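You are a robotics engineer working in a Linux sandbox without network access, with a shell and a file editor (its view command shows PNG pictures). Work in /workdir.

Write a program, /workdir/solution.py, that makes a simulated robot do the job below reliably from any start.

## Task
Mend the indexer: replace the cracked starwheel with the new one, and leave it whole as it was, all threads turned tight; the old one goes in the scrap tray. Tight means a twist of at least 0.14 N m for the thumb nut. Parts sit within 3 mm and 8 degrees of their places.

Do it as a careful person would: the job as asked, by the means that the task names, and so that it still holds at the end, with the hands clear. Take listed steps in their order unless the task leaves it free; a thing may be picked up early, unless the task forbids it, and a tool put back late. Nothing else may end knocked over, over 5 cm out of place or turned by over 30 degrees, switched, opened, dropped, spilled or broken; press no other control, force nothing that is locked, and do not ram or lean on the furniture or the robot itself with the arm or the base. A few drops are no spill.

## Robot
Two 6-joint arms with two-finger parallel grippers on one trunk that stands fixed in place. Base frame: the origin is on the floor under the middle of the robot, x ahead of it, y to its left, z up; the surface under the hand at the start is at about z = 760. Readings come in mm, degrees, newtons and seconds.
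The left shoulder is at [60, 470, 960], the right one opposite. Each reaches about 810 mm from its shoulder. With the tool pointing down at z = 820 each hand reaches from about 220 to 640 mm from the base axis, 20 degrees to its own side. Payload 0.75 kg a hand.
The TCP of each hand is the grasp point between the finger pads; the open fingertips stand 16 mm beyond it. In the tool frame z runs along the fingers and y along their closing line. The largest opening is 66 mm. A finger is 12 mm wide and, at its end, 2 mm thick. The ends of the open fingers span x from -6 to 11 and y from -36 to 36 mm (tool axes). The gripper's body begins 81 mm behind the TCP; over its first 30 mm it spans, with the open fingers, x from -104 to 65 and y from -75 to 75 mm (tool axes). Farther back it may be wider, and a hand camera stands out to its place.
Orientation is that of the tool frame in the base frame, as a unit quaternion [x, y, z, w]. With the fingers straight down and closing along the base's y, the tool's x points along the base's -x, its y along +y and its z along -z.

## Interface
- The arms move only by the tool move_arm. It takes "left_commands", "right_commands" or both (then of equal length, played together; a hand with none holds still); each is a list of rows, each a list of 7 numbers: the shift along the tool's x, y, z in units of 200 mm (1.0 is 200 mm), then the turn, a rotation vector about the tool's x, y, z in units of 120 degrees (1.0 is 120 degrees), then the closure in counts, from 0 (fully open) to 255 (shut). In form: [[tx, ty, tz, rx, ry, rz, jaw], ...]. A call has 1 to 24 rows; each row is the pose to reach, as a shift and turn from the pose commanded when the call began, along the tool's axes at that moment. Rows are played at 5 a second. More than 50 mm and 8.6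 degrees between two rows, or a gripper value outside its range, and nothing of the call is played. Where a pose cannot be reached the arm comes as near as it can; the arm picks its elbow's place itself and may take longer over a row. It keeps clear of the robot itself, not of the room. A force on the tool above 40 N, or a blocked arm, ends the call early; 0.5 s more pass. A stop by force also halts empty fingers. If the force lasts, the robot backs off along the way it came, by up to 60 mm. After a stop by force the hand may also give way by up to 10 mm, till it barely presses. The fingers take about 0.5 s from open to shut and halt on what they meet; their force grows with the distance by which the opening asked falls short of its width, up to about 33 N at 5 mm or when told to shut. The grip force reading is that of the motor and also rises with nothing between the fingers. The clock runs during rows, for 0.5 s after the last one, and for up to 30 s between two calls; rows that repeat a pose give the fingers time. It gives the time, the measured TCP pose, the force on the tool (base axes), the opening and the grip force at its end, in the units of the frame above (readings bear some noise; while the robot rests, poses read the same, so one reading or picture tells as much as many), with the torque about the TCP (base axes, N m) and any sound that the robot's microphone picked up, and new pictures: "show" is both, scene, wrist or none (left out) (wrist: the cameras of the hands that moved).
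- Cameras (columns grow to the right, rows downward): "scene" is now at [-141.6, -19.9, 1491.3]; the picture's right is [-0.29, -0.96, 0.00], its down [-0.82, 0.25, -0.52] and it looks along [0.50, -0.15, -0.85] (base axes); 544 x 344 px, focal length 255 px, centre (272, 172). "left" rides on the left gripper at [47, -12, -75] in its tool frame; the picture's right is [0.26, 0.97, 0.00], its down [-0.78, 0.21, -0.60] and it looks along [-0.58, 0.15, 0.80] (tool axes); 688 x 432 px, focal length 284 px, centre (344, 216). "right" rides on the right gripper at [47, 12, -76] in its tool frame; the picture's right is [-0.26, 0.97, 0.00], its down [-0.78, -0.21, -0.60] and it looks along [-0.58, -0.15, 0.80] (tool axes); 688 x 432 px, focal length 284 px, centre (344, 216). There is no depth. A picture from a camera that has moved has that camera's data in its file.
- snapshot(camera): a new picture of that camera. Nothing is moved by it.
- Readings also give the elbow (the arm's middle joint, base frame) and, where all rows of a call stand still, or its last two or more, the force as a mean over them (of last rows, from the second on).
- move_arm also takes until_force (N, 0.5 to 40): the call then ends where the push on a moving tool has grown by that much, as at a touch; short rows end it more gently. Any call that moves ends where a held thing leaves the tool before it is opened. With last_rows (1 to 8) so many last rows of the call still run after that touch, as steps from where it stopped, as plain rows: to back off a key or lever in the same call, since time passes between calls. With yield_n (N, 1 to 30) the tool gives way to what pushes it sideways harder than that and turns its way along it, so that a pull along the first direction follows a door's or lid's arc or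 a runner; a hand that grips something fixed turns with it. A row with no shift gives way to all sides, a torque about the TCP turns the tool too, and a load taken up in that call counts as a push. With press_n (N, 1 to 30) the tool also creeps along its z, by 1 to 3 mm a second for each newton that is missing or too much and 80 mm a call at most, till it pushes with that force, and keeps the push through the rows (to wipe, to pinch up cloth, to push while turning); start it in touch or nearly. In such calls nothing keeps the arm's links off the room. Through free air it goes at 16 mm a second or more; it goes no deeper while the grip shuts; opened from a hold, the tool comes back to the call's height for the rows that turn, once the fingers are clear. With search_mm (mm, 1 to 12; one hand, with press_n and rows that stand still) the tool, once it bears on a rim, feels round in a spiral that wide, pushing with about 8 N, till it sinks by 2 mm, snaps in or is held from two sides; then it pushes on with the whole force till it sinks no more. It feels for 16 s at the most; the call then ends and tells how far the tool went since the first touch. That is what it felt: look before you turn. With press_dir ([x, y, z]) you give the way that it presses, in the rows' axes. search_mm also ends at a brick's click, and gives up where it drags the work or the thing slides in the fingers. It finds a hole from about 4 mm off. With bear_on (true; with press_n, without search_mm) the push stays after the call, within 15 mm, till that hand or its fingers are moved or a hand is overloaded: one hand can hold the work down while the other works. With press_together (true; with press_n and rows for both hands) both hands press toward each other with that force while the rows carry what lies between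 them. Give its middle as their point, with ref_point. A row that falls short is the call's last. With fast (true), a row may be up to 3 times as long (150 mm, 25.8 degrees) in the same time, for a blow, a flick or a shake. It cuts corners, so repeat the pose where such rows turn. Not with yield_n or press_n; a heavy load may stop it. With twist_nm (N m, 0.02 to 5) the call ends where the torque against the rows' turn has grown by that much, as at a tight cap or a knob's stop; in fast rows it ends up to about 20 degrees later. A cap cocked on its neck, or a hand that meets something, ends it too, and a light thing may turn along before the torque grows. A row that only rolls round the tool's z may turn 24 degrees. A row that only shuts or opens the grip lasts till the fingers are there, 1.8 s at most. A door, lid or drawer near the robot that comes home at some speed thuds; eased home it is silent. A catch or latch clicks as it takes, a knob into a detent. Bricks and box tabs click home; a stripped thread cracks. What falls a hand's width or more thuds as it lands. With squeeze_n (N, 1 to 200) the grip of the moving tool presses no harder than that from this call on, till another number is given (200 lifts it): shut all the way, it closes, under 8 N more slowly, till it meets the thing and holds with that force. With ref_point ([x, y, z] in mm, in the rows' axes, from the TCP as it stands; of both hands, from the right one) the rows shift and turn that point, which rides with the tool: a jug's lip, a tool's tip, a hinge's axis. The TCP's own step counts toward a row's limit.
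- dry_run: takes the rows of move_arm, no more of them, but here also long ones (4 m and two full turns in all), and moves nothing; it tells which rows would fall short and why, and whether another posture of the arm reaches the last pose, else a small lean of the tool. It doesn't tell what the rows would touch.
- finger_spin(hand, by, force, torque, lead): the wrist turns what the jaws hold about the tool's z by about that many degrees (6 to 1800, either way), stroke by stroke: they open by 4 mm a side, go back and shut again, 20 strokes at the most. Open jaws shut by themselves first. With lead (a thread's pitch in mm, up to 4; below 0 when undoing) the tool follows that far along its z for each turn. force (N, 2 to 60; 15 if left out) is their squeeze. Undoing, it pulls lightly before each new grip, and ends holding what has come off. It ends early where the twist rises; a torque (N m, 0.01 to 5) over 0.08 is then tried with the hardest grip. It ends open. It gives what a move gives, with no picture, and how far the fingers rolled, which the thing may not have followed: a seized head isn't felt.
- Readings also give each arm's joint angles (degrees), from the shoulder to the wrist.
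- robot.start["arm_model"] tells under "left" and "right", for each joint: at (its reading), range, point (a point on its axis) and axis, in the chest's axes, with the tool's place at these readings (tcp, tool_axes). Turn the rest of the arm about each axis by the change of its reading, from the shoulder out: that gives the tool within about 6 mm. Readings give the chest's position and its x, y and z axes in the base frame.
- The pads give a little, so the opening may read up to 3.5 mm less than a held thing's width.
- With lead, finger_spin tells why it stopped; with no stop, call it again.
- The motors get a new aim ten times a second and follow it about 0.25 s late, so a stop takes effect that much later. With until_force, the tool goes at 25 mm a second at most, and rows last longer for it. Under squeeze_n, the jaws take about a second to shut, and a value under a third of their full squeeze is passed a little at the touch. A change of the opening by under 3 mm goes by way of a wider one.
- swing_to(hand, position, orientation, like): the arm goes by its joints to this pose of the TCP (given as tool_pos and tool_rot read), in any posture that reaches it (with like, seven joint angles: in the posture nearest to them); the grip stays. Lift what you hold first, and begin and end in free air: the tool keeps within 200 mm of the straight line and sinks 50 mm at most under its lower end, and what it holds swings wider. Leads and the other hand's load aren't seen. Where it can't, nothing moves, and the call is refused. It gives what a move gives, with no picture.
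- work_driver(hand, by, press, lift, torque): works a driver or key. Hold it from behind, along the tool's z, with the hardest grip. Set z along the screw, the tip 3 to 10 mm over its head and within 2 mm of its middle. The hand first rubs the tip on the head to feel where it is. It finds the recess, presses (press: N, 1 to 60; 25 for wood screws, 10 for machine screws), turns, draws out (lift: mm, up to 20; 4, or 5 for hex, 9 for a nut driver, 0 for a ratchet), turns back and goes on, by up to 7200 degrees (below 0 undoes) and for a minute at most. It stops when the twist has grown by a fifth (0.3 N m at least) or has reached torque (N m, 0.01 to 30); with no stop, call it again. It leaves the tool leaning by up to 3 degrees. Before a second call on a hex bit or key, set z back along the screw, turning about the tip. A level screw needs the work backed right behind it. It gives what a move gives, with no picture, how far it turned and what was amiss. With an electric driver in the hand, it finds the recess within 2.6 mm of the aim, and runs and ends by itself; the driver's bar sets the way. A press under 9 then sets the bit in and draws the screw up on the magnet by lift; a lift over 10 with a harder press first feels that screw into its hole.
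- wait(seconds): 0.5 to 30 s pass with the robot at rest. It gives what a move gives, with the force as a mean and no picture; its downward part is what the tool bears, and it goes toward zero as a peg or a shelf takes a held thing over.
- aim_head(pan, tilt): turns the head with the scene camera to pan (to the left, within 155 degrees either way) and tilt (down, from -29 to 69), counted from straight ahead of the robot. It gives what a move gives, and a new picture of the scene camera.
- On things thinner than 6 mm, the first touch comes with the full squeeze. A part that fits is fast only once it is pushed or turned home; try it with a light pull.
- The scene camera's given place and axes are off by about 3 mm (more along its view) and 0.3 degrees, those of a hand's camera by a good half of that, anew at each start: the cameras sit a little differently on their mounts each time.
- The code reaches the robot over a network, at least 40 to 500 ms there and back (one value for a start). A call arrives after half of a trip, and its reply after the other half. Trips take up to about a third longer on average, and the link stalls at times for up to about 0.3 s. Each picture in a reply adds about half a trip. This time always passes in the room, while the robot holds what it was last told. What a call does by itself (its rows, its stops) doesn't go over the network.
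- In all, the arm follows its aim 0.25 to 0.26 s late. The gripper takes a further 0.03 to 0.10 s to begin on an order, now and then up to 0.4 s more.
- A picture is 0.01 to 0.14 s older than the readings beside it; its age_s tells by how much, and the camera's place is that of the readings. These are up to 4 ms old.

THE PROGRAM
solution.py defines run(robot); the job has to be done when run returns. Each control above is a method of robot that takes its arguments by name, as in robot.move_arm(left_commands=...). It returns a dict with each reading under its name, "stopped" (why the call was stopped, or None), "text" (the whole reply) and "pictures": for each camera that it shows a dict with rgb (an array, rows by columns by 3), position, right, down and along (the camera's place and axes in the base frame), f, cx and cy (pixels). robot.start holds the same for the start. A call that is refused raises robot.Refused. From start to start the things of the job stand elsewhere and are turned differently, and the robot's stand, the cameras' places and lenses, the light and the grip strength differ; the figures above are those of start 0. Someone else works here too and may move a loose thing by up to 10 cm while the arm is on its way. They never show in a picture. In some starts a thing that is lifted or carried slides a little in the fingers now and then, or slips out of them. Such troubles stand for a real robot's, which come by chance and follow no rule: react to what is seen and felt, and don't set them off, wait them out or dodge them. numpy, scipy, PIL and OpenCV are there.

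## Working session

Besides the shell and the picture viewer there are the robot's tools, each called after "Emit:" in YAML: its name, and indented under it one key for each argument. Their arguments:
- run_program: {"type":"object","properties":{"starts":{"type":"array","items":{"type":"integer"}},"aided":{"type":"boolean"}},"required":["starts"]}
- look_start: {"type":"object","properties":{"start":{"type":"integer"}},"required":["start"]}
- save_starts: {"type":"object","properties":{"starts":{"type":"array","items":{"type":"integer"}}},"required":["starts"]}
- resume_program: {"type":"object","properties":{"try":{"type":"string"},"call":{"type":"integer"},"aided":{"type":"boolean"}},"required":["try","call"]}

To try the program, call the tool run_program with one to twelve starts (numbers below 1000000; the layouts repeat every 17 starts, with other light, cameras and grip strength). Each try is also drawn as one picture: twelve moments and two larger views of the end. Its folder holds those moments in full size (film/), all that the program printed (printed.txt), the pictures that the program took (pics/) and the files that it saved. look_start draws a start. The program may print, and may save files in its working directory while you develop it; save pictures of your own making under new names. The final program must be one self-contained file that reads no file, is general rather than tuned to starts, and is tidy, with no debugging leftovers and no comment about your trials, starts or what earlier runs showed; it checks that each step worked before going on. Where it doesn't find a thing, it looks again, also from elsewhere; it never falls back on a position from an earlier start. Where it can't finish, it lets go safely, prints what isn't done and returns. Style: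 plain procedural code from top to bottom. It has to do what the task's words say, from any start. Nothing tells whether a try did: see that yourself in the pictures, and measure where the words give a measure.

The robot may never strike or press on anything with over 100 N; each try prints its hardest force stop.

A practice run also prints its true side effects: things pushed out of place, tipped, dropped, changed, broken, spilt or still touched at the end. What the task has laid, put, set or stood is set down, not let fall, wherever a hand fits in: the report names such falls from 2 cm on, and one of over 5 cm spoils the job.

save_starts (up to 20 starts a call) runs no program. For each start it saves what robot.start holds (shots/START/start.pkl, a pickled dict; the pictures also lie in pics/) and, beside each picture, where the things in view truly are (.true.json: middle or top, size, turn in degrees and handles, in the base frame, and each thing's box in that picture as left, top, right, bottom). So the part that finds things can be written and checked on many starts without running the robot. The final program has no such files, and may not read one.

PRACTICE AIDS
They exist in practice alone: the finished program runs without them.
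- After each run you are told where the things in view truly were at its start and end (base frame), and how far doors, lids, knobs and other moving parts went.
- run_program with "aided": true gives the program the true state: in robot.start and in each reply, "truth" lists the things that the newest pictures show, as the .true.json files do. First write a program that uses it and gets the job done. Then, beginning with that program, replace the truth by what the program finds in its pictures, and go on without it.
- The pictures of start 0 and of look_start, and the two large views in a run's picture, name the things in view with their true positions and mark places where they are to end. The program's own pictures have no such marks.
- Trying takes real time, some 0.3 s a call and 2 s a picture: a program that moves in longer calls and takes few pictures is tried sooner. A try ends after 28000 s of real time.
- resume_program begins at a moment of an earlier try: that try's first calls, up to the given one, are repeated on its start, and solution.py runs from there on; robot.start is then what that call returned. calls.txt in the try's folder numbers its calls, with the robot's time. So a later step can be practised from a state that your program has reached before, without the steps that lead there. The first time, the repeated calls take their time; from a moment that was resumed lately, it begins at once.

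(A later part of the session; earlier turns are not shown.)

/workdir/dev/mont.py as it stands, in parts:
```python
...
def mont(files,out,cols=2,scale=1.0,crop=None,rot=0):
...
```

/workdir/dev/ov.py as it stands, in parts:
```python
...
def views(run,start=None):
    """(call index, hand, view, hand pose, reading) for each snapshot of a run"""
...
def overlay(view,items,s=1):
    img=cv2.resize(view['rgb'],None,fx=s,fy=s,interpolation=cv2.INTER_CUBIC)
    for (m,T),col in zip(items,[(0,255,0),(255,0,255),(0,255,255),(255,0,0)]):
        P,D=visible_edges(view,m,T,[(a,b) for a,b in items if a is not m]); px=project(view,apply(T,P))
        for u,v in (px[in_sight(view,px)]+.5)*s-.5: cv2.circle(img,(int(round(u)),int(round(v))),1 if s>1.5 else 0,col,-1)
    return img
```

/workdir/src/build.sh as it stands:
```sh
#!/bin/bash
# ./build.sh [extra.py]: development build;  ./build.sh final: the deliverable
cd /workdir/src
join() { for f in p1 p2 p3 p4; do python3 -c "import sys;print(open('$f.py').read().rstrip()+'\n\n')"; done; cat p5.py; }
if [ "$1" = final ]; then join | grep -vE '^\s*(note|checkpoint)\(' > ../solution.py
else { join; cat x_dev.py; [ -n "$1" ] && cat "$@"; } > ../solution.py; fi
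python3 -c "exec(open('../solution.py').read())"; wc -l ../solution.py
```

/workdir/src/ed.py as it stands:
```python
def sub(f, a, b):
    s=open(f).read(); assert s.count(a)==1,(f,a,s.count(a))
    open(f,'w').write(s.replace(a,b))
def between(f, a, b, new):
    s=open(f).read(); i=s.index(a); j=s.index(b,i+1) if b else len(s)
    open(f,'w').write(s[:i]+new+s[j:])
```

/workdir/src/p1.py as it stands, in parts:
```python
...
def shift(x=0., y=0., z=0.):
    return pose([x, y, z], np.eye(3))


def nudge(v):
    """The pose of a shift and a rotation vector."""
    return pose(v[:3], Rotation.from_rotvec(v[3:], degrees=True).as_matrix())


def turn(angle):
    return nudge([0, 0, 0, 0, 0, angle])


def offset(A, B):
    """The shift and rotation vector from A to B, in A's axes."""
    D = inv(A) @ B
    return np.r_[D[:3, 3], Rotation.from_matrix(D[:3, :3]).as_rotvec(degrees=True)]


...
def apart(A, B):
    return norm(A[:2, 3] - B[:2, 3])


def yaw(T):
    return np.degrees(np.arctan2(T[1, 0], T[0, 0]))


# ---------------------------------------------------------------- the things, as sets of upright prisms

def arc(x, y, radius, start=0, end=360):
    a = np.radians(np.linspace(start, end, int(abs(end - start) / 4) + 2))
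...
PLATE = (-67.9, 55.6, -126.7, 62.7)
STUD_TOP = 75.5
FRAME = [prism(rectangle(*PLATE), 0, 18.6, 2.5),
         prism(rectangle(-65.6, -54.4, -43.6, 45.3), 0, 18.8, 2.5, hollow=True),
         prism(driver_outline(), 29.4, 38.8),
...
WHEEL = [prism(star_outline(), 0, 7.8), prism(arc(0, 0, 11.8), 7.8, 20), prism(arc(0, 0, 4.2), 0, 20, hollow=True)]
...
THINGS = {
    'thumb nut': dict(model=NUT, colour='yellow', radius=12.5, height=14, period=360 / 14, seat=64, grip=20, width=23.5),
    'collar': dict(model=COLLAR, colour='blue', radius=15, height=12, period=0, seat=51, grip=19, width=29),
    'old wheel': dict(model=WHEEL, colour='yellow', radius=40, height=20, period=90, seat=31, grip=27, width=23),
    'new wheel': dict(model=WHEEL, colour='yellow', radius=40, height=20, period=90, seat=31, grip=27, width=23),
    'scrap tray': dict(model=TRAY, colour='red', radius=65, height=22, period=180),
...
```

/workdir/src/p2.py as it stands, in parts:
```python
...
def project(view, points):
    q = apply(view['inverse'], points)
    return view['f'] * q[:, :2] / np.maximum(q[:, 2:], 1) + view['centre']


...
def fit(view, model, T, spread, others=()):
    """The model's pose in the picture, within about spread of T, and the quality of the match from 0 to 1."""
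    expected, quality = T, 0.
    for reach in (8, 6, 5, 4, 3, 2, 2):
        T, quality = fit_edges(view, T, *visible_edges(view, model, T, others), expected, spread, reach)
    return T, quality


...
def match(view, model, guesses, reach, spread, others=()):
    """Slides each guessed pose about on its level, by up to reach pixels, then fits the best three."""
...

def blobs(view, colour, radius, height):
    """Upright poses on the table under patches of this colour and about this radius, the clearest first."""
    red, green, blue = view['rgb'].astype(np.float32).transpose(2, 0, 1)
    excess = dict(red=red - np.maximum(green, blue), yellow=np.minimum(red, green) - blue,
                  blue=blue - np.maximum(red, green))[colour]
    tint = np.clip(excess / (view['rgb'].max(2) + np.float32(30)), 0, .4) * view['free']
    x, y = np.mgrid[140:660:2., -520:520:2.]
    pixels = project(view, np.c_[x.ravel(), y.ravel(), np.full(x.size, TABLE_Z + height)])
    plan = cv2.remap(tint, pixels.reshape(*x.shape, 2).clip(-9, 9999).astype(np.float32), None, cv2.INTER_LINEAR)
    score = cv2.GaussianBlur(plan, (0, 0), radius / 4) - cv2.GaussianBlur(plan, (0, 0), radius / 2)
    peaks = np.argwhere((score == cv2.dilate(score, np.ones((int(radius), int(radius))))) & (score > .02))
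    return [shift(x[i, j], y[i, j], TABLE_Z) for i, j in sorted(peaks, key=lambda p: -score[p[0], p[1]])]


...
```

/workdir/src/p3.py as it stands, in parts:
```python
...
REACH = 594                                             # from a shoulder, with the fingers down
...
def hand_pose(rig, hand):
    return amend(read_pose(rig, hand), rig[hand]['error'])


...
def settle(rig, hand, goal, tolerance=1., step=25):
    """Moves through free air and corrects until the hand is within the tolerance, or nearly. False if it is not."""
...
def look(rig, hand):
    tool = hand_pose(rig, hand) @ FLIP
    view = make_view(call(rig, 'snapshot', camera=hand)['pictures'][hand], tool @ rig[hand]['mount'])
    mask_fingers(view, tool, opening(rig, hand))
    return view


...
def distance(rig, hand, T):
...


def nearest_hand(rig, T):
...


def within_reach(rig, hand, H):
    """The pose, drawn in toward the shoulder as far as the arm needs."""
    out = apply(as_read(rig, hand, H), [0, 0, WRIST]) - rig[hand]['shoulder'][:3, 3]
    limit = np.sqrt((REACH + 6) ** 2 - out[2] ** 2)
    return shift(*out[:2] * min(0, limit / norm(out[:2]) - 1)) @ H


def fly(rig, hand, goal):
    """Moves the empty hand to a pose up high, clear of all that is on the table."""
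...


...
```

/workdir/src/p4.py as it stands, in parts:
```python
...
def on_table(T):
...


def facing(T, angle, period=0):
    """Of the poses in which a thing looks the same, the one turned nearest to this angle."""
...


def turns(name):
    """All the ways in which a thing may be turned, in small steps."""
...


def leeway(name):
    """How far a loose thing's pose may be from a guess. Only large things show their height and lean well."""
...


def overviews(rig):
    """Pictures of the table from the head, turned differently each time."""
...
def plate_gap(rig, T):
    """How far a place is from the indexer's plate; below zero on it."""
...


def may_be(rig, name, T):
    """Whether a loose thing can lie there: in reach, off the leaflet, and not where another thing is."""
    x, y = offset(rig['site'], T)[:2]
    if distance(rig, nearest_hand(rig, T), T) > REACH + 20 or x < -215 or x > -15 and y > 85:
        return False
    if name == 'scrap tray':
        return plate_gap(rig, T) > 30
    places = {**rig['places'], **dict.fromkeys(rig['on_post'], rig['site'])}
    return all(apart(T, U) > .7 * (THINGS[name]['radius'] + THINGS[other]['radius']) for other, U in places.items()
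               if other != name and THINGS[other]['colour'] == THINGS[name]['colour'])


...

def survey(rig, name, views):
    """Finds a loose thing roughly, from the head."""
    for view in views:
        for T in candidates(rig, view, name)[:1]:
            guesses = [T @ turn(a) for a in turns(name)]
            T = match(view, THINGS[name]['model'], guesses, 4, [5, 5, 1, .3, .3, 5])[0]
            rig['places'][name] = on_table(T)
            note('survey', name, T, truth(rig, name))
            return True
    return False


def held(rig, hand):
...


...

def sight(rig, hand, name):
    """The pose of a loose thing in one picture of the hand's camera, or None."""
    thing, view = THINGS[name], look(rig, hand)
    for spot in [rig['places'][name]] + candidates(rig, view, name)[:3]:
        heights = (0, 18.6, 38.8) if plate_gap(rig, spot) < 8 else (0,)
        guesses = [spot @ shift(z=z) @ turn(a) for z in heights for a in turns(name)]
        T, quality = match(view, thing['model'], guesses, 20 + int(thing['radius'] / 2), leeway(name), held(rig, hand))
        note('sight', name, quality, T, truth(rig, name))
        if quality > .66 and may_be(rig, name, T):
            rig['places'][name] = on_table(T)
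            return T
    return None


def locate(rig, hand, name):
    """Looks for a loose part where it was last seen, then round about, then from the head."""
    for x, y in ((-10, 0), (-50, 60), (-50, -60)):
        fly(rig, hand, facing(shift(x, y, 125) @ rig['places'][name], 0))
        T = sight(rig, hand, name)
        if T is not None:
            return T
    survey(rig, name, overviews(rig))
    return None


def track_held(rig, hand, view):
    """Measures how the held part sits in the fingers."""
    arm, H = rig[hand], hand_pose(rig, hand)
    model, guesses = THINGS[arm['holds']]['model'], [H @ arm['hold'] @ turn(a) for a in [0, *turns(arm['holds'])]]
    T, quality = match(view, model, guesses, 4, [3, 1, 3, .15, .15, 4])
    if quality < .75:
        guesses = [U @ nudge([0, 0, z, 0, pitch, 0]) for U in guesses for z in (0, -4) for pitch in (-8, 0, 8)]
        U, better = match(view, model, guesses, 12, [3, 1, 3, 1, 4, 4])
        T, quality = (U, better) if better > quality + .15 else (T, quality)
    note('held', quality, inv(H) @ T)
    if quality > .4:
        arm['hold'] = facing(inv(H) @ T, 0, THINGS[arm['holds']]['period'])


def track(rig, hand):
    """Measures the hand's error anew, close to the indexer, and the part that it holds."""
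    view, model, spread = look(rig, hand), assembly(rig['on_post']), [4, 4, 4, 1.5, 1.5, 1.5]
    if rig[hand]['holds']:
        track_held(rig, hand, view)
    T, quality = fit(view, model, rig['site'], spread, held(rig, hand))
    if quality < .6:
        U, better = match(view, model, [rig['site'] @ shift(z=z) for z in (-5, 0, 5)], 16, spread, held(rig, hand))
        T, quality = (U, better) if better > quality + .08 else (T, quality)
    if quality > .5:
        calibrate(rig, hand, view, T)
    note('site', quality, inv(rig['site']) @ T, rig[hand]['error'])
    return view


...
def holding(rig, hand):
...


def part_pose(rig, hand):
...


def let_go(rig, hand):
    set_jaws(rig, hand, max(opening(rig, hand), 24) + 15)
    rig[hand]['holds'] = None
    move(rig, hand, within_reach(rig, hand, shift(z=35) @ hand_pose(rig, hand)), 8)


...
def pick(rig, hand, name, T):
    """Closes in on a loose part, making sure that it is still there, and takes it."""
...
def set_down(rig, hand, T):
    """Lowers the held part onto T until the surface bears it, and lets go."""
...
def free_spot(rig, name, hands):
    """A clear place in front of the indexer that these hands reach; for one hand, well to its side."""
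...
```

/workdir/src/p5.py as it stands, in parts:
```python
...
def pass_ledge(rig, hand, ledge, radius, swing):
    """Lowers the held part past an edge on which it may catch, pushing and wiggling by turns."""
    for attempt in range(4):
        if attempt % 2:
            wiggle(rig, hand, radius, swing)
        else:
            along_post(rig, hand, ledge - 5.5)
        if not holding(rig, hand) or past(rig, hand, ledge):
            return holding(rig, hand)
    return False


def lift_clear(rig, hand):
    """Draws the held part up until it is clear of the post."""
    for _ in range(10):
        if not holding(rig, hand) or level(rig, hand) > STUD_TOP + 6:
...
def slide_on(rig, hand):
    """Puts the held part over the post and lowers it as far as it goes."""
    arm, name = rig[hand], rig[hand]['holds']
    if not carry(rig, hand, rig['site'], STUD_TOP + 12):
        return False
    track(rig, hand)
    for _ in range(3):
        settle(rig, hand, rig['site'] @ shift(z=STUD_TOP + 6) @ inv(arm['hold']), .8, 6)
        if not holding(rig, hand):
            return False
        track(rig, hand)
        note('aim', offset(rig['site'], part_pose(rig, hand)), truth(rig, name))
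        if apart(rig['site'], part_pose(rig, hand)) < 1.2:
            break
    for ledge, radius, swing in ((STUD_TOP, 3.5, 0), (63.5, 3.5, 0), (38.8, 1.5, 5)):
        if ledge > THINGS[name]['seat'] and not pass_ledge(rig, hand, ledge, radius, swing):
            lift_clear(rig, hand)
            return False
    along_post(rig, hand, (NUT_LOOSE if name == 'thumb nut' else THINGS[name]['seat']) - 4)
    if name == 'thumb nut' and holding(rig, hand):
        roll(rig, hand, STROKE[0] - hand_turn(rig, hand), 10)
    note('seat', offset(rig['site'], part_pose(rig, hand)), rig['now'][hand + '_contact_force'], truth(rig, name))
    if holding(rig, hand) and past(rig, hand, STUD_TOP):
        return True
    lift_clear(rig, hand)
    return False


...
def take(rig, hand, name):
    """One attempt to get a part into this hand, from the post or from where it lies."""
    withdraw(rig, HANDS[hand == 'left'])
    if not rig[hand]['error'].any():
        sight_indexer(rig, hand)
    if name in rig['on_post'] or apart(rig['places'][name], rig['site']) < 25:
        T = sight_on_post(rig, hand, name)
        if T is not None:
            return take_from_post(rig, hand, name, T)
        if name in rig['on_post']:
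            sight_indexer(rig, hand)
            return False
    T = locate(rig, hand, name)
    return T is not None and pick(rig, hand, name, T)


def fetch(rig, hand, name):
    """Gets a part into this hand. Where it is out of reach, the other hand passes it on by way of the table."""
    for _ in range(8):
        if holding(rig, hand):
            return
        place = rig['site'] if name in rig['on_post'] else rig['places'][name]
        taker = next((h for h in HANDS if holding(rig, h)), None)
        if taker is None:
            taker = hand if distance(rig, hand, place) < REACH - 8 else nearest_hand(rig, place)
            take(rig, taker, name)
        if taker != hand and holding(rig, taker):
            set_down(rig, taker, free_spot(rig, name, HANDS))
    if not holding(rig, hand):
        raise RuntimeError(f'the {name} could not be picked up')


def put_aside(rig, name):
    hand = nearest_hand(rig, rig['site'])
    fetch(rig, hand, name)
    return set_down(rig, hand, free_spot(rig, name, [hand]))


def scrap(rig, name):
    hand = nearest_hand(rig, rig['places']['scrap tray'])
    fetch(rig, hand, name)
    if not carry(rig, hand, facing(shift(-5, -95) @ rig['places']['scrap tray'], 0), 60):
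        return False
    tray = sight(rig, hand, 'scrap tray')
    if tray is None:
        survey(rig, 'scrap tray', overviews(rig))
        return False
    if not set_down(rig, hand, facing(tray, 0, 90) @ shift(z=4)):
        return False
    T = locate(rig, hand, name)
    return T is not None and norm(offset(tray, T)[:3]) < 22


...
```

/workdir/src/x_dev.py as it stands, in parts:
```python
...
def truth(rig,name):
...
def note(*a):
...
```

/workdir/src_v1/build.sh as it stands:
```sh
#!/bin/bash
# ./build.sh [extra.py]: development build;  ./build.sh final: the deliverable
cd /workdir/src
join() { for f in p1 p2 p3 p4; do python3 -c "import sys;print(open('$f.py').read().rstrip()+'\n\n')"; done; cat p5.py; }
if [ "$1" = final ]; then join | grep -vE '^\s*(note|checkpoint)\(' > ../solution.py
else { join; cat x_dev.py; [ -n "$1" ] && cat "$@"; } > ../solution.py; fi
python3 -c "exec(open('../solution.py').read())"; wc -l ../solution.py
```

```bash
cd /workdir && cat > dev/ev.py <<'EOF'
import sys,pickle,glob,numpy as np
from scipy.spatial.transform import Rotation
N=('thumb nut','thrust collar','cracked starwheel','new starwheel','scrap tray')
def events(d):
    start,log=pickle.load(open(d+'/log.pkl','rb'))
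    prev=start; last={}; out=[]; rel={}
    for i,(name,kw,r) in enumerate(log,1):
        if 'left_grip_width' not in r: 
            r={**prev,**r}
        T={t['name']:t for t in r.get('truth',[]) if 'centre' in t and t['name'] in N}
        for h in ('left','right'):
            a,b=prev[h+'_grip_width'],r[h+'_grip_width']
            if a>15 and b<12: out.append(f'{i} t={r["time"]:.0f} {h} grip {a}->{b}')
        for n,t in T.items():
            c=np.array(t['centre'])
            near=[h for h in ('left','right') if np.linalg.norm(np.array(r[h+'_tool_pos'])-c)<45 or np.linalg.norm(np.array(prev[h+'_tool_pos'])-c)<45]
            if n in last and not near and np.linalg.norm(c-last[n][0])>4 and not last[n][1]: out.append(f'{i} t={r["time"]:.0f} {n} moved {last[n][0]} -> {c} tilt {t["tilt"]}')
            last[n]=(c,bool(near))
            if t['tilt']>4: 
                if rel.get(n,0)<=4: out.append(f'{i} {n} tilt {t["tilt"]} at {c}')
            rel[n]=t['tilt']
        if r.get('sound'): out.append(f'{i} sound {r["sound"]}')
        if r.get('stopped') and 'torque' not in r['stopped']: out.append(f'{i} stop {r["stopped"]}')
        prev=r
    return out
for d in sys.argv[1:]:
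    try: e=events(d)
    except FileNotFoundError: continue
    if e: print(d); [print('   ',x) for x in e[:10]]
EOF
python3 dev/ev.py runs/01[569]_* runs/02*
```

```text
runs/016_start4
    302 thumb nut tilt 5 at [474. -36. 840.]
    308 t=474 right grip 38.1->5.4
runs/020_start11
    171 thumb nut tilt 16 at [311. 150. 772.]
    171 cracked starwheel tilt 16 at [331. 165. 784.]
runs/020_start12
    177 thumb nut tilt 11 at [311. 145. 772.]
    177 cracked starwheel tilt 11 at [328. 161. 785.]
runs/020_start13
    177 thumb nut tilt 10 at [309. 148. 772.]
    177 cracked starwheel tilt 10 at [332. 166. 785.]
runs/020_start14
    155 thumb nut tilt 9 at [310. 144. 771.]
    155 cracked starwheel tilt 9 at [325. 170. 785.]
runs/020_start16
    178 thumb nut tilt 6 at [312. 146. 771.]
    178 cracked starwheel tilt 6 at [328. 161. 786.]
runs/020_start17
    175 thumb nut tilt 10 at [309. 148. 772.]
    175 cracked starwheel tilt 10 at [329. 161. 785.]
runs/020_start2
    180 thumb nut tilt 9 at [308. 149. 772.]
    180 cracked starwheel tilt 9 at [328. 166. 786.]
runs/020_start8
    238 t=329 new starwheel moved [ 422. -256.  770.] -> [ 383. -317.  770.] tilt 0
runs/020_start9
    167 cracked starwheel tilt 5 at [411.  11. 843.]
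    171 cracked starwheel tilt 5 at [313.  71. 859.]
    176 thumb nut tilt 15 at [310. 142. 772.]
    176 cracked starwheel tilt 15 at [326. 165. 784.]
runs/021_start23
    262 t=487 left grip 23.7->0.0
    262 stop stopped in row 9 (left hand): the held thing left the tool; the commanded pose is now the measured one
runs/021_start26
    185 t=296 new starwheel moved [ 338. -243.  770.] -> [ 282. -316.  770.] tilt 0
```

```bash
cd /workdir && awk '$1>=240 && $1<=300' runs/021_start23/notes.txt | cut -c1-160 | head -40; python3 - <<'EOF'
import pickle
s,log=pickle.load(open('runs/021_start23/log.pkl','rb'))
for i in range(255,266):
    n,kw,r=log[i-1]
    t=[(t['centre'],t['tilt']) for t in r.get('truth',[]) if t['name']=='thumb nut']
    print(i,n,r.get('time'),r.get('left_tool_pos'),r.get('left_grip_width'),t,r.get('sound'))
print(log[261][2]['text'][:400])
EOF
grep -c . runs/021_start23/notes.txt; grep -E "held" runs/021_start23/notes.txt; awk '$1>=160 && $1<=195' runs/020_start9/printed.txt | head -12
```

```text
242 held 0.91 [  0.1   0.1 -18.6  -0.2   0.1   0. ]
242 site 0.78 [-0.1 -0.2  0.1 -0.   0.1  0.2] [ 5.9  1.1 -0.5  1.7 -2.  -2.9]
242 aim [ 0.3 -0.4 81.6  0.2  0.  -0.3] (410.0, 111.0, 82.0, -82.0, 1)
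243 level 75.50 [ 1.9 -1.7 74.  -0.1 -0.2 -0.3] [-1.5, 0.5, 6.8] (412.0, 110.0, 75.0, -82.0, 1)
244 level 75.50 [ 0.7  0.8 67.8  1.   0.7  0.1] [1.5, -1.2, 0.5] (411.0, 112.0, 68.0, -82.0, 2)
245 level 63.50 [ 1.  -0.4 60.9  1.   0.8  0.1] [-1.3, 0.5, 7.0] (411.0, 111.0, 61.0, -82.0, 2)
246 level 63.50 [ 0.4  0.7 54.7  1.6  1.4  0.3] [-2.5, 0.5, 1.2] (410.0, 112.0, 55.0, -82.0, 3)
247 seat [ 0.6  0.5 50.3  1.8  1.4  0.3] [-4.6, 4.8, 6.2] (410.0, 112.0, 50.0, -82.0, 3)
247 level 75.50 [ 0.6  0.5 50.3  1.8  1.4  0.3] [-4.6, 4.8, 6.2] (410.0, 112.0, 50.0, -82.0, 3)
250 site 0.74 [-0.   0.3  0.  -0.  -0.2 -0.1] [ 6.3  0.7 -0.5  1.7 -1.8 -2.8]
250 on post collar 0.90 [ 0.1 -0.  50.4  0.   0.  -0. ] (410.0, 112.0, 51.0, -82.0, 0)
250 CHECKPOINT fitting the collar 250 467.90
253 sight thumb nut 0.97 [302.3 118.  758.4   0.    0.1  -0.8] (297.0, 115.0, 0.0, -116.0, 0)
256 closer thumb nut 0.96 [302.9 117.6 760.6   0.    0.   -0.4]
258 closer thumb nut 0.97 [303.3 117.7 759.9   0.   -0.   -0.2]
261 grasp thumb nut 23.70 [  0.4   0.  -19.7   0.   -0.1  -0.2]
262 STOP stopped in row 9 (left hand): the held thing left the tool; the commanded pose is now the measured one
262       move l [302.6 118.8 826.2] [ 0.3 -0.4 43.   0.4  0.1 -0.3] [-1.8, 1.3, 2.2] 0.00
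264 sight thumb nut 1.00 [302.  126.7 759.    0.    0.1   6.3] (297.0, 124.0, 0.0, -109.0, 0)
267 closer thumb nut 0.96 [302.8 126.2 760.4   0.    0.    6.9]
269 closer thumb nut 0.96 [303.7 126.3 759.7   0.   -0.1   6.9]
271 grasp thumb nut 23.70 [  1.1   0.  -18.4  -0.5  -0.2   0. ]
274 held 0.91 [  0.6  -0.1 -18.2  -0.5  -0.2  -0. ]
274 site 0.81 [ 0.1 -0.2  0.2  0.   0.1 -0. ] [ 6.   1.  -0.7  1.7 -1.9 -2.8]
277 held 0.96 [  0.6  -0.1 -18.1  -0.5  -0.2  -0.1]
277 site 0.83 [ 0.  -0.4 -0.  -0.  -0.   0.1] [ 5.9  1.3 -0.7  1.7 -1.9 -2.9]
277 aim [ 0.4  0.7 81.  -0.1 -0.1 -0.1] (411.0, 113.0, 81.0, -115.0, 1)
278 level 75.50 [-0.1  0.1 69.5 -0.2  0.   0.1] [1.8, -0.6, 3.7] (410.0, 112.0, 70.0, -115.0, 0)
280 seat [ -0.1   0.5  69.2  -0.5   0.6 -99.4] [-1.8, 2.1, 5.1] (410.0, 112.0, 69.0, 146.0, 0)
280 level 75.50 [ -0.1   0.5  69.2  -0.5   0.6 -99.4] [-1.8, 2.1, 5.1] (410.0, 112.0, 69.0, 146.0, 0)
285 grasp thumb nut 23.70 [ -0.5   0.  -21.7   0.    0.1   0. ]
287 do up 0 -119.62 [0.02, -0.07, 0.1] (410.0, 112.0, 69.0, 26.0, 0)
296 grasp thumb nut 23.70 [  0.1   0.  -22.   -0.5  -0.2  -0.2]
298 do up 1 -119.37 [0.18, 0.11, 0.07] (410.0, 112.0, 69.0, -93.0, 0)
255 move_arm 476.5 [296.4, 119.2, 826.3] 41.6 [([297.0, 115.0, 767.0], 0)] None
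256 snapshot None None None [([297.0, 115.0, 767.0], 0)] None
257 move_arm 478.8 [296.6, 115.9, 798.7] 41.6 [([297.0, 115.0, 767.0], 0)] None
258 snapshot None None None [([297.0, 115.0, 767.0], 0)] None
259 move_arm 481.4 [295.9, 116.7, 780.9] 41.6 [([297.0, 115.0, 767.0], 0)] None
260 move_arm 482.6 [296.5, 117.5, 780.4] 41.6 [([297.0, 115.0, 767.0], 0)] None
261 move_arm 484.3 [296.6, 117.7, 780.1] 23.7 [([297.0, 116.0, 767.0], 1)] None
262 move_arm 487.1 [296.3, 118.1, 826.7] 0.0 [([297.0, 124.0, 767.0], 0)] None
263 move_arm 488.8 [285.6, 119.5, 881.7] 0.0 [([297.0, 124.0, 767.0], 0)] None
264 snapshot None None None [([297.0, 124.0, 767.0], 0)] None
265 move_arm 491.3 [285.5, 118.6, 883.8] 41.0 [([297.0, 124.0, 767.0], 0)] None
time: 487.1
left_tool_pos: [296.3, 118.1, 826.7]
left_tool_rot: [-0.027, 0.999, -0.018, -0.015]
left_contact_force: [-1.8, 1.3, 2.2]
left_wrist_torque: [0.08, 0.01, 0.06]
left_grip_width: 0.0
left_gripper_force: 25.3
left_joint angles: [54.9, 25.2, 0.0, 101.7, 3.3, 52.5, 55.9]
left_elbow: [164.2, 322.1, 1205.9]
right_tool_pos: [223.2, -342.6, 979.1]
right_tool_rot: [0.006, 1.0, -0.009, 0.01]
right
181
103 held 0.92 [ -0.2  -0.1 -20.2  -0.3  -0.3  10.3]
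122 held 0.91 [  0.4   0.1 -18.5  -0.2  -0.3  -0.2]
145 held 0.90 [  2.7  -0.1 -26.5  -0.2  -0.2 -10.7]
207 held 0.93 [  0.2  -0.1 -26.2  -0.1   0.2   0. ]
211 held 0.92 [  0.2  -0.1 -26.1  -0.1   0.2   0.1]
213 held 0.93 [  0.1  -0.1 -26.1  -0.1   0.2   0.1]
239 held 0.85 [  0.2   0.1 -18.6  -0.2   0.1   0.4]
242 held 0.91 [  0.1   0.1 -18.6  -0.2   0.1   0. ]
262 STOP stopped in row 9 (left hand): the held thing left the tool; the commanded pose is now the measured one
274 held 0.91 [  0.6  -0.1 -18.2  -0.5  -0.2  -0. ]
277 held 0.96 [  0.6  -0.1 -18.1  -0.5  -0.2  -0.1]
164 grasp old wheel 22.80 [ -1.1   0.  -27.6   0.3   0.3  -0.2]
165 lift [-0.3  0.4 46.   0.1 -0.  -0. ] [0.9, -1.7, -4.2] (410.0, 12.0, 46.0, -90.0, 0)
166 lift [-0.5  1.2 60.7  0.2  0.1 -0. ] [0.3, -1.7, -3.7] (410.0, 12.0, 53.0, -92.0, 4)
167 lift [ 0.4  0.2 77.4  0.   0.  -0.1] [4.9, -5.8, -1.9] (411.0, 11.0, 70.0, -92.0, 5)
168 lift [-0.4  1.3 86.7  0.2  0.1 -0.1] [1.4, -1.7, -3.3] (410.0, 12.0, 79.0, -92.0, 4)
169 held 0.63 [ -0.9  -0.8 -32.8   0.3   0.3  -0.7]
169 site 0.80 [-0.1  0.3  0.  -0.1 -0.1 -0.1] [ 2.5  3.1 -2.3  1.5 -0.4 -0.7]
173 sight scrap tray 0.86 [ 323.2  164.8  763.1   -0.1    0.6 -179.8] (320.0, 170.0, 0.0, -90.0, 0)
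178 put old wheel 0 [329.4 164.9 760.    0.    0.    0.5] (322.0, 170.0, 4.0, -93.0, 15)
180 sight old wheel 0.51 [324.  169.3 764.7  -0.4   0.7  -3.5] (322.0, 170.0, 4.0, -93.0, 15)
182 sight old wheel 0.51 [326.1 169.6 767.7  -0.7   0.5   0.4] (322.0, 170.0, 4.0, -93.0, 15)
184 sight old wheel 0.53 [326.8 174.6 767.5  -0.    0.4  -2.2] (322.0, 170.0, 4.0, -93.0, 15)
```

```bash
cd /workdir && cat dev/ov.py; cat src/x6.py; cat dev/t2.py | head -40
```

```text
import pickle,sys
sys.path.insert(0,'/workdir/dev')
from mont import mont
exec(open('/workdir/src/p1.py').read()+open('/workdir/src/p2.py').read()+open('/workdir/src/p3.py').read())
np.set_printoptions(precision=1,suppress=True,linewidth=200)
def views(run,start=None):
    """(call index, hand, view, hand pose, reading) for each snapshot of a run"""
    st,L=pickle.load(open(f'/workdir/runs/{run}/log.pkl','rb'))
    s0=st if 'arm_model' in st and st.get('time',0)==0 else pickle.load(open('/workdir/shots/%s/start.pkl'%(start or run.split('start')[1]),'rb'))
    class R: pass
    R.start=s0; rig=set_up(R); rig['now']={**s0,**st}; out=[]
    for i,(n,kw,r) in enumerate(L):
        rig['now']={**rig['now'],**r}
        if n=='snapshot' and kw['camera']!='scene':
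            h=kw['camera']; tool=hand_pose(rig,h)@FLIP; v=make_view(r['pictures'][h],tool@rig[h]['mount']); mask_fingers(v,tool,opening(rig,h))
            out.append((i+1,h,v,hand_pose(rig,h),rig['now']))
    return out
def overlay(view,items,s=1):
    img=cv2.resize(view['rgb'],None,fx=s,fy=s,interpolation=cv2.INTER_CUBIC)
    for (m,T),col in zip(items,[(0,255,0),(255,0,255),(0,255,255),(255,0,0)]):
        P,D=visible_edges(view,m,T,[(a,b) for a,b in items if a is not m]); px=project(view,apply(T,P))
        for u,v in (px[in_sight(view,px)]+.5)*s-.5: cv2.circle(img,(int(round(u)),int(round(v))),1 if s>1.5 else 0,col,-1)
    return img
def show(rig,h,tag): note(tag,offset(rig['site'],part_pose(rig,h)),rig['now'][h+'_contact_force'],truth(rig,rig[h]['holds']),'t',rig['now']['time'])
def main(robot):
    rig=restore(robot,'017_start4',289); h='right'; arm=rig[h]
    for dx,dy in((0,0),(2,0),(0,2),(-2,0),(0,-2),(1.5,1.5),(-1.5,-1.5),(1.5,-1.5),(-1.5,1.5),(0,0),(0,0),(0,0)):
        settle(rig,h,rig['site']@shift(0,0,STUD_TOP+6)@inv(arm['hold']),.8,6); track(rig,h)
        site=rig['site']; rig['site']=site@shift(dx,dy)
        settle(rig,h,rig['site']@shift(0,0,STUD_TOP+6)@inv(arm['hold']),.8,6); show(rig,h,f'AIM {dx} {dy}')
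        print('RESULT',pass_ledge(rig,h,STUD_TOP,3.5,0)); rig['site']=site
        along_post(rig,h,STUD_TOP+12,4)
import pickle,sys,json,time
exec(open('/workdir/src/p1.py').read()+open('/workdir/src/p2.py').read())
np.set_printoptions(precision=0,suppress=True,linewidth=200)
M=assembly(['old wheel','collar','thumb nut'])
for s in range(37):
    st=pickle.load(open(f'/workdir/shots/{s}/start.pkl','rb')); p=st['pictures']['scene']; v=make_view(p,camera_pose(p))
    tr={t['name']:np.array(t['centre'][:2]) for t in json.load(open(f'/workdir/shots/{s}/pics/000_scene.true.json'))['things'] if 'centre' in t}
    t0=time.time()
    c=[match(v,M,[T@turn(a)@shift(y=56) for a in(-8,0,8)],4,[10,10,1,.3,.3,5]) for T in blobs(v,'red',28,38)[:5]]
    c.sort(key=lambda f:-f[1]); S=c[0][0]
    o=f'{s} site {S[:2,3]-tr["thumb nut"]} {yaw(S):.1f} q {c[0][1]:.2f} next {c[1][1]:.2f}'
    for name,tn,h in(('scrap tray','scrap tray',12),('new wheel','new starwheel',10)):
        th=THINGS[name]; B=blobs(v,th['colour'],th['radius'],h)
        k=np.argmin([norm(b[:2,3]-tr[tn]) for b in B])
        fs=[match(v,th['model'],[b@turn(a) for a in range(0,th['period'],10)],2,[5,5,1,.3,.3,5]) for b in B[:4]]
        o+=f' | {name} rank {k}/{len(B)} {B[k][:2,3]-tr[tn]} {fs[k][0][:2,3]-tr[tn]} q '+' '.join('%.2f'%f[1] for f in fs)
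    print(o,'%.1f'%(time.time()-t0))
```

```bash
cd /workdir && cat > dev/h1.py <<'EOF'
exec(open('/workdir/dev/ov.py').read())
exec(open('/workdir/src/p4.py').read())
V={i:(h,v,H,n) for i,h,v,H,n in views('020_start9')}
h,v,H,n=V[169]
hold=nudge([-1.1,0,-27.6,.3,.3,-.2]); model=WHEEL
guesses=[H@hold@turn(a) for a in [0,*turns('old wheel')]]
T,q=match(v,model,guesses,4,[3,1,3,.15,.15,4]); print(q,offset(H,T))
g2=[U@nudge([0,0,z,0,p,0]) for U in guesses for z in (0,-4) for p in (-8,0,8)]
U,b=match(v,model,g2,12,[3,1,3,1,4,4]); print(b,offset(H,U))
for sp in ([3,1,3,1,4,4],[4,3,4,4,4,4],[5,5,5,8,8,8]):
    W,c=fit(v,model,T,sp); print(sp,c,offset(H,W))
    W,c=fit(v,model,W,sp); print(sp,c,offset(H,W))
mont([overlay(v,[(model,T)],2),overlay(v,[(model,W)],2)],'/tmp/m.png',2,1,crop=(400,50,1000,600))
EOF
python3 dev/h1.py
```

```text
0.6342857142857142 [ -0.8  -1.  -33.1   0.3   0.3  -1. ]
0.6742209631728046 [ -0.7  -1.1 -33.3  -0.3  -0.   -1.3]
[3, 1, 3, 1, 4, 4] 0.672316384180791 [ -0.7  -1.  -33.1  -0.2  -0.1  -1. ]
[3, 1, 3, 1, 4, 4] 0.7154929577464789 [ -0.7  -1.  -33.1  -0.7  -0.1  -1.1]
[4, 3, 4, 4, 4, 4] 0.8648648648648649 [ -0.8  -1.4 -33.   -4.   -0.   -2.1]
[4, 3, 4, 4, 4, 4] 0.8679245283018868 [ -0.8  -1.4 -33.   -4.2   0.   -2.1]
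[5, 5, 5, 8, 8, 8] 0.8652291105121294 [ -0.8  -1.4 -33.   -4.2   0.   -2.1]
[5, 5, 5, 8, 8, 8] 0.8706199460916442 [ -0.8  -1.4 -33.   -4.3   0.   -2.2]
```

View /tmp/m.png

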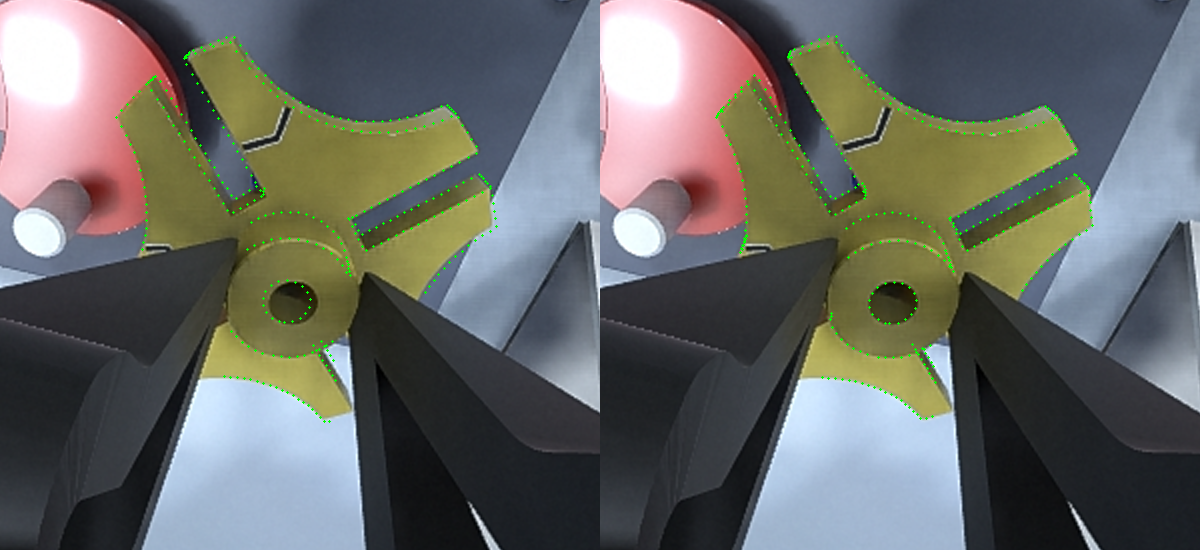

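```bash
cd /workdir/src && cat > /tmp/e1.py <<'EOF'
import sys; sys.path.insert(0,'/workdir/src')
from ed import *
sub('p2.py','def blobs(view','''def match_leaning(view, model, T, quality, others=()):
    """Tries whether a thing that matches poorly at T leans. Gives the pose and quality that hold."""
    leans = [(0, 0)] + [(size * np.cos(a), size * np.sin(a)) for size in (7, 15) for a in np.arange(8) * np.pi / 4]
    U, better = match(view, model, [T @ nudge([0, 0, z, *lean, 0]) for lean in leans for z in (-5, 0, 5)], 10,
                      [6, 6, 6, 4, 4, 4], others)
    U, better = fit(view, model, U, [6, 6, 6, 4, 4, 4], others)
    return (U, better) if better > quality + .12 else (T, quality)


def blobs(view''')
sub('p4.py','''        note('sight', name,''','''        if .3 < quality < .7 and 'wheel' in name:
            T, quality = match_leaning(view, thing['model'], T, quality, held(rig, hand))
        note('sight', name,''')
between('p4.py','def track_held','def track(','''def track_held(rig, hand, view):
    """Measures how the held part sits in the fingers."""
    arm, H, thing = rig[hand], hand_pose(rig, hand), THINGS[rig[hand]['holds']]
    guesses = [H @ arm['hold'] @ turn(a) for a in [0, *turns(arm['holds'])]]
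    T, quality = match(view, thing['model'], guesses, 4, [3, 1, 3, .15, .15, 4])
    if quality < .75:
        T, quality = match_leaning(view, thing['model'], T, quality)
    note('held', quality, inv(H) @ T)
    if quality > .45:
        arm['hold'] = facing(inv(H) @ T, 0, thing['period'])
    slide = offset(shift(z=-thing['grip']), arm['hold'])
    arm['square'] = quality > .45 and abs(slide[0]) < 5 and slide[2] > -4.5 and norm(slide[3:5]) < 3.5


''')
between('p5.py','''    track(rig, hand)
    for _ in range(3):''','    for ledge, radius, swing','''    for attempt in range(4):
        if attempt:
            settle(rig, hand, rig['site'] @ shift(z=STUD_TOP + 6) @ inv(arm['hold']), .8, 6)
        if not holding(rig, hand):
            return False
        track(rig, hand)
        note('aim', offset(rig['site'], part_pose(rig, hand)), truth(rig, name))
        if not arm['square']:
            set_down(rig, hand, free_spot(rig, name, [hand]))
            return False
        if attempt and apart(rig['site'], part_pose(rig, hand)) < 1.2:
            break
''')
sub('p5.py',"    return set_down(rig, hand, free_spot(rig, name, [hand]))\n","    return set_down(rig, hand, free_spot(rig, name, [hand])) and sight(rig, hand, name) is not None\n")
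EOF
python3 /tmp/e1.py && ./build.sh && cd /workdir && cat > dev/h2.py <<'EOF'
exec(open('/workdir/dev/ov.py').read())
exec(open('/workdir/src/p4.py').read())
import time
V={i:(h,v,H,n) for i,h,v,H,n in views('020_start9')}
h,v,H,n=V[169]
hold=nudge([-1.1,0,-27.6,.3,.3,-.2]); model=WHEEL
guesses=[H@hold@turn(a) for a in [0,*turns('old wheel')]]
T,q=match(v,model,guesses,4,[3,1,3,.15,.15,4]); t0=time.time(); T,q=match_leaning(v,model,T,q); print(q,offset(H,T),time.time()-t0)
ims=[]
for run in ('020_start9','020_start16','020_start2'):
  for i,h,v,H,n in [x for x in views(run) if x[0]>182][:3]:
    t=[t for t in n['truth'] if t['name']=='cracked starwheel'][0]
    spot=shift(*t['centre'][:2],760)
    T,q=match(v,model,[spot@turn(a) for a in turns('old wheel')],40,leeway('old wheel'))
    U,b=match_leaning(v,model,T,q)
    print(run,i,round(q,2),round(b,2),offset(np.eye(4),U),np.degrees(np.arccos(U[2,2])).round(1),t['tilt'])
    p=project(v,[U[:3,3]])[0]*2; im=overlay(v,[(model,U)],2); im=np.pad(im,((200,200),(200,200),(0,0)))
    ims.append(im[int(p[1])+40:int(p[1])+360,int(p[0])+40:int(p[0])+360])
mont(ims,'/tmp/m.png',3,1)
EOF
python3 dev/h2.py
```

```text
1218 ../solution.py
0.8679245283018868 [ -0.8  -1.4 -33.   -4.2   0.   -2.1] 0.13816118240356445
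020_start9 184 0.5 0.98 [319.  162.8 772.5 -16.2   1.9  -2.8] 16.3 15
020_start9 193 0.48 0.97 [320.1 162.2 774.3 -16.3   2.   -2.8] 16.4 15
020_start9 195 0.49 0.92 [321.1 162.5 775.2 -16.3   2.   -2.8] 16.4 15
020_start16 184 0.42 0.88 [333.4 163.7 774.3 -12.    8.7  -0.1] 14.8 17
020_start16 186 0.5 0.86 [333.7 164.7 771.1 -12.5   6.2  -1.2] 14.0 17
020_start16 196 0.36 0.91 [331.  162.5 774.7 -11.4   9.1   0.1] 14.6 17
020_start2 184 0.48 0.93 [325.  168.3 772.8  -7.7  10.2   5.3] 12.7 13
020_start2 186 0.48 0.92 [326.4 168.8 770.3  -8.7  10.2   5.1] 13.4 13
020_start2 188 0.49 0.87 [324.6 169.6 774.3  -7.7   9.8   5.3] 12.4 13
```

View /tmp/m.png

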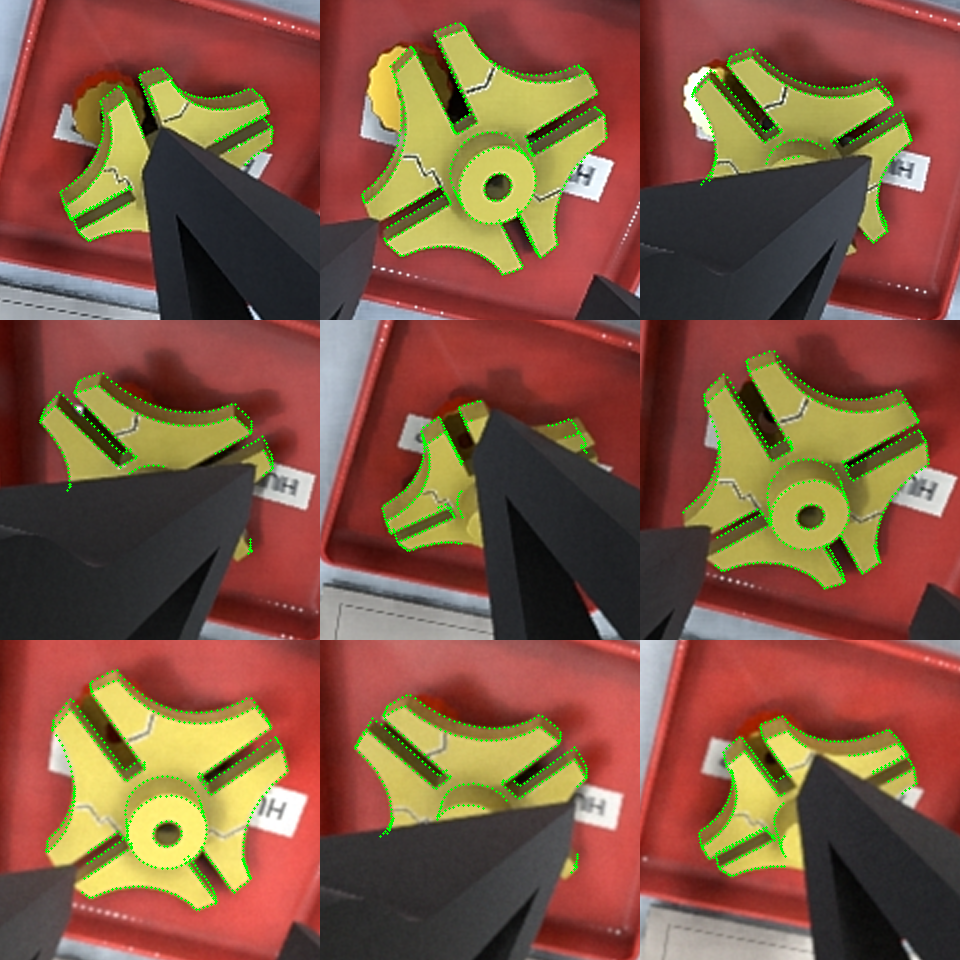

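```bash
cd /workdir/src && cat > /tmp/e1.py <<'EOF'
import sys; sys.path.insert(0,'/workdir/src')
from ed import *
sub('p1.py','''def yaw(T):
    return np.degrees(np.arctan2(T[1, 0], T[0, 0]))
''','''def yaw(T):
    return np.degrees(np.arctan2(T[1, 0], T[0, 0]))


def lean(T):
    return np.degrees(np.arccos(min(T[2, 2], 1)))
''')
sub('p2.py','''    leans = [(0, 0)] + [(size * np.cos(a), size * np.sin(a)) for size in (7, 15) for a in np.arange(8) * np.pi / 4]
    U, better = match(view, model, [T @ nudge([0, 0, z, *lean, 0]) for lean in leans for z in (-5, 0, 5)], 10,
                      [6, 6, 6, 4, 4, 4], others)
    U, better = fit(view, model, U, [6, 6, 6, 4, 4, 4], others)
''','''    tilts = [(0, 0)] + [(size * np.cos(a), size * np.sin(a)) for size in (7, 15) for a in np.arange(8) * np.pi / 4]
    guesses, spread = [T @ nudge([0, 0, z, *tilt, 0]) for tilt in tilts for z in (-5, 0, 5)], [6, 6, 6, 4, 4, 4]
    U, better = fit(view, model, match(view, model, guesses, 10, spread, others)[0], spread, others)
''')
between('p4.py','def may_be(','def survey(','''def look_alikes(rig, name):
    """The radius and the pose of each other thing that has this one's colour."""
    places = {**rig['places'], **{other: rig['site'] @ shift(z=THINGS[other]['seat']) for other in rig['on_post']}}
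    return [(THINGS[other]['radius'], T) for other, T in places.items()
            if other != name and THINGS[other]['colour'] == THINGS[name]['colour']]


def may_be(rig, name, T):
    """Whether a loose thing can lie there: in reach, off the leaflet, and not where another thing is."""
    x, y = offset(rig['site'], T)[:2]
    if distance(rig, nearest_hand(rig, T), T) > REACH + 20 or x < -215 or x > -15 and y > 85:
        return False
    if name == 'scrap tray':
        return plate_gap(rig, T) > 30
    return all(apart(T, U) > 1.4 * min(radius, THINGS[name]['radius']) for radius, U in look_alikes(rig, name))


def candidates(rig, view, name):
    """Patches of a thing's colour and size that belong to no other thing, near where it was if that is known."""
    thing, last, eye = THINGS[name], rig['places'].get(name), view['camera'][:3, 3]
    found = []
    for T in blobs(view, thing['colour'], thing['radius'], thing['height'] / 2):
        ray = (T[:3, 3] - eye) / norm(T[:3, 3] - eye)
        alone = all(norm(np.cross(ray, U[:3, 3] - eye)) > radius + 3 for radius, U in look_alikes(rig, name))
        if alone and may_be(rig, name, T) and (last is None or apart(T, last) < 220):
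            found.append(T)
    return found


''')
sub('p4.py','''def sight(rig, hand, name):
    """The pose of a loose thing in one picture of the hand's camera, or None."""
    thing, view = THINGS[name], look(rig, hand)
    for spot in [rig['places'][name]] + candidates(rig, view, name)[:3]:
''','''def sight(rig, hand, name, expected):
    """The pose of a loose thing in one picture of the hand's camera, or None."""
    thing, view = THINGS[name], look(rig, hand)
    for spot in [expected] + candidates(rig, view, name)[:3]:
''')
between('p4.py','def locate(','def track_held','''def lookouts(rig, name):
    """Spots at which to look for a loose part, each with the side to look from.

    First comes the place where it was last seen, then each patch of its colour that the head sees."""
    last, patches = rig['places'][name], []
    for side in ((-10, 0), (-50, 60), (-50, -60)):
        yield last, side
    for view in overviews(rig):
        patches += [T for T in candidates(rig, view, name)[:3] if all(apart(T, U) > 25 for U in patches)]
    for T in patches:
        yield T, (-10, 0)


def locate(rig, hand, name):
    """The pose of a loose part, or None if it is at none of its lookouts."""
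    for spot, side in lookouts(rig, name):
        fly(rig, hand, facing(shift(*side, 125) @ spot, 0))
        T = sight(rig, hand, name, spot)
        if T is not None:
            return T
    return None


''')
sub('p4.py',"and norm(slide[3:5]) < 3.5","and lean(arm['hold']) < 3.5")
sub('p4.py',"    slide = offset(shift(z=-thing['grip']), arm['hold'])\n    arm['square'] = quality > .45 and abs(slide[0]) < 5 and slide[2] > -4.5","    x, _, z = arm['hold'][:3, 3]\n    arm['square'] = quality > .45 and abs(x) < 5 and z + thing['grip'] > -4.5")
sub('p5.py',"    return set_down(rig, hand, free_spot(rig, name, [hand])) and sight(rig, hand, name) is not None\n",
"    spot = free_spot(rig, name, [hand])\n    return set_down(rig, hand, spot) and sight(rig, hand, name, spot) is not None\n")
sub('p5.py',"tray = sight(rig, hand, 'scrap tray')","tray = sight(rig, hand, 'scrap tray', rig['places']['scrap tray'])")
sub('p5.py',"facing(tray, 0, 90) @ shift(z=4)","facing(on_table(tray), 0, 90) @ shift(z=TRAY_FLOOR)")
sub('p1.py',"STUD_TOP = 75.5\n","STUD_TOP = 75.5\nTRAY_FLOOR = 4\n")
sub('p5.py',"return T is not None and norm(offset(tray, T)[:3]) < 22","return T is not None and apart(tray, T) < 25 and lean(T) < 6")
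sub('p5.py',"return T is not None and pick(rig, hand, name, T)","return T is not None and in_reach(rig, hand, T) and pick(rig, hand, name, T)")
sub('p5.py',"taker = hand if distance(rig, hand, place) < REACH - 8 else nearest_hand(rig, place)","taker = hand if in_reach(rig, hand, place) else nearest_hand(rig, place)")
sub('p3.py','''def within_reach(''','''def in_reach(rig, hand, T):
    """Whether this hand reaches a place with ease, or at least better than the other one."""
    return distance(rig, hand, T) < REACH - 8 or hand == nearest_hand(rig, T)


def within_reach(''')
EOF
python3 /tmp/e1.py && sed -i 's/within_reach(/drawn_in(/g' p3.py p4.py p5.py && ./build.sh && sed -n '/^def take(/,/^def put_aside/p' p5.py
```

```text
1250 ../solution.py
def take(rig, hand, name):
    """One attempt to get a part into this hand, from the post or from where it lies."""
    withdraw(rig, HANDS[hand == 'left'])
    if not rig[hand]['error'].any():
        sight_indexer(rig, hand)
    if name in rig['on_post'] or apart(rig['places'][name], rig['site']) < 25:
        T = sight_on_post(rig, hand, name)
        if T is not None:
            return take_from_post(rig, hand, name, T)
        if name in rig['on_post']:
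            sight_indexer(rig, hand)
            return False
    T = locate(rig, hand, name)
    return T is not None and in_reach(rig, hand, T) and pick(rig, hand, name, T)


def fetch(rig, hand, name):
    """Gets a part into this hand. Where it is out of reach, the other hand passes it on by way of the table."""
    for _ in range(8):
        if holding(rig, hand):
            return
        place = rig['site'] if name in rig['on_post'] else rig['places'][name]
        taker = next((h for h in HANDS if holding(rig, h)), None)
        if taker is None:
            taker = hand if in_reach(rig, hand, place) else nearest_hand(rig, place)
            take(rig, taker, name)
        if taker != hand and holding(rig, taker):
            set_down(rig, taker, free_spot(rig, name, HANDS))
    if not holding(rig, hand):
        raise RuntimeError(f'the {name} could not be picked up')


def put_aside(rig, name):
```

```bash
cd /workdir/src && python3 - <<'EOF'
import sys; sys.path.insert(0,'/workdir/src')
from ed import *
sub('p5.py',"    spot = free_spot(rig, name, [hand])\n    return set_down(rig, hand, spot) and sight(rig, hand, name, spot) is not None\n","    if not set_down(rig, hand, free_spot(rig, name, [hand])):\n        return False\n    return sight(rig, hand, name, rig['places'][name]) is not None\n")
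EOF
./build.sh
```

```text
1251 ../solution.py
```

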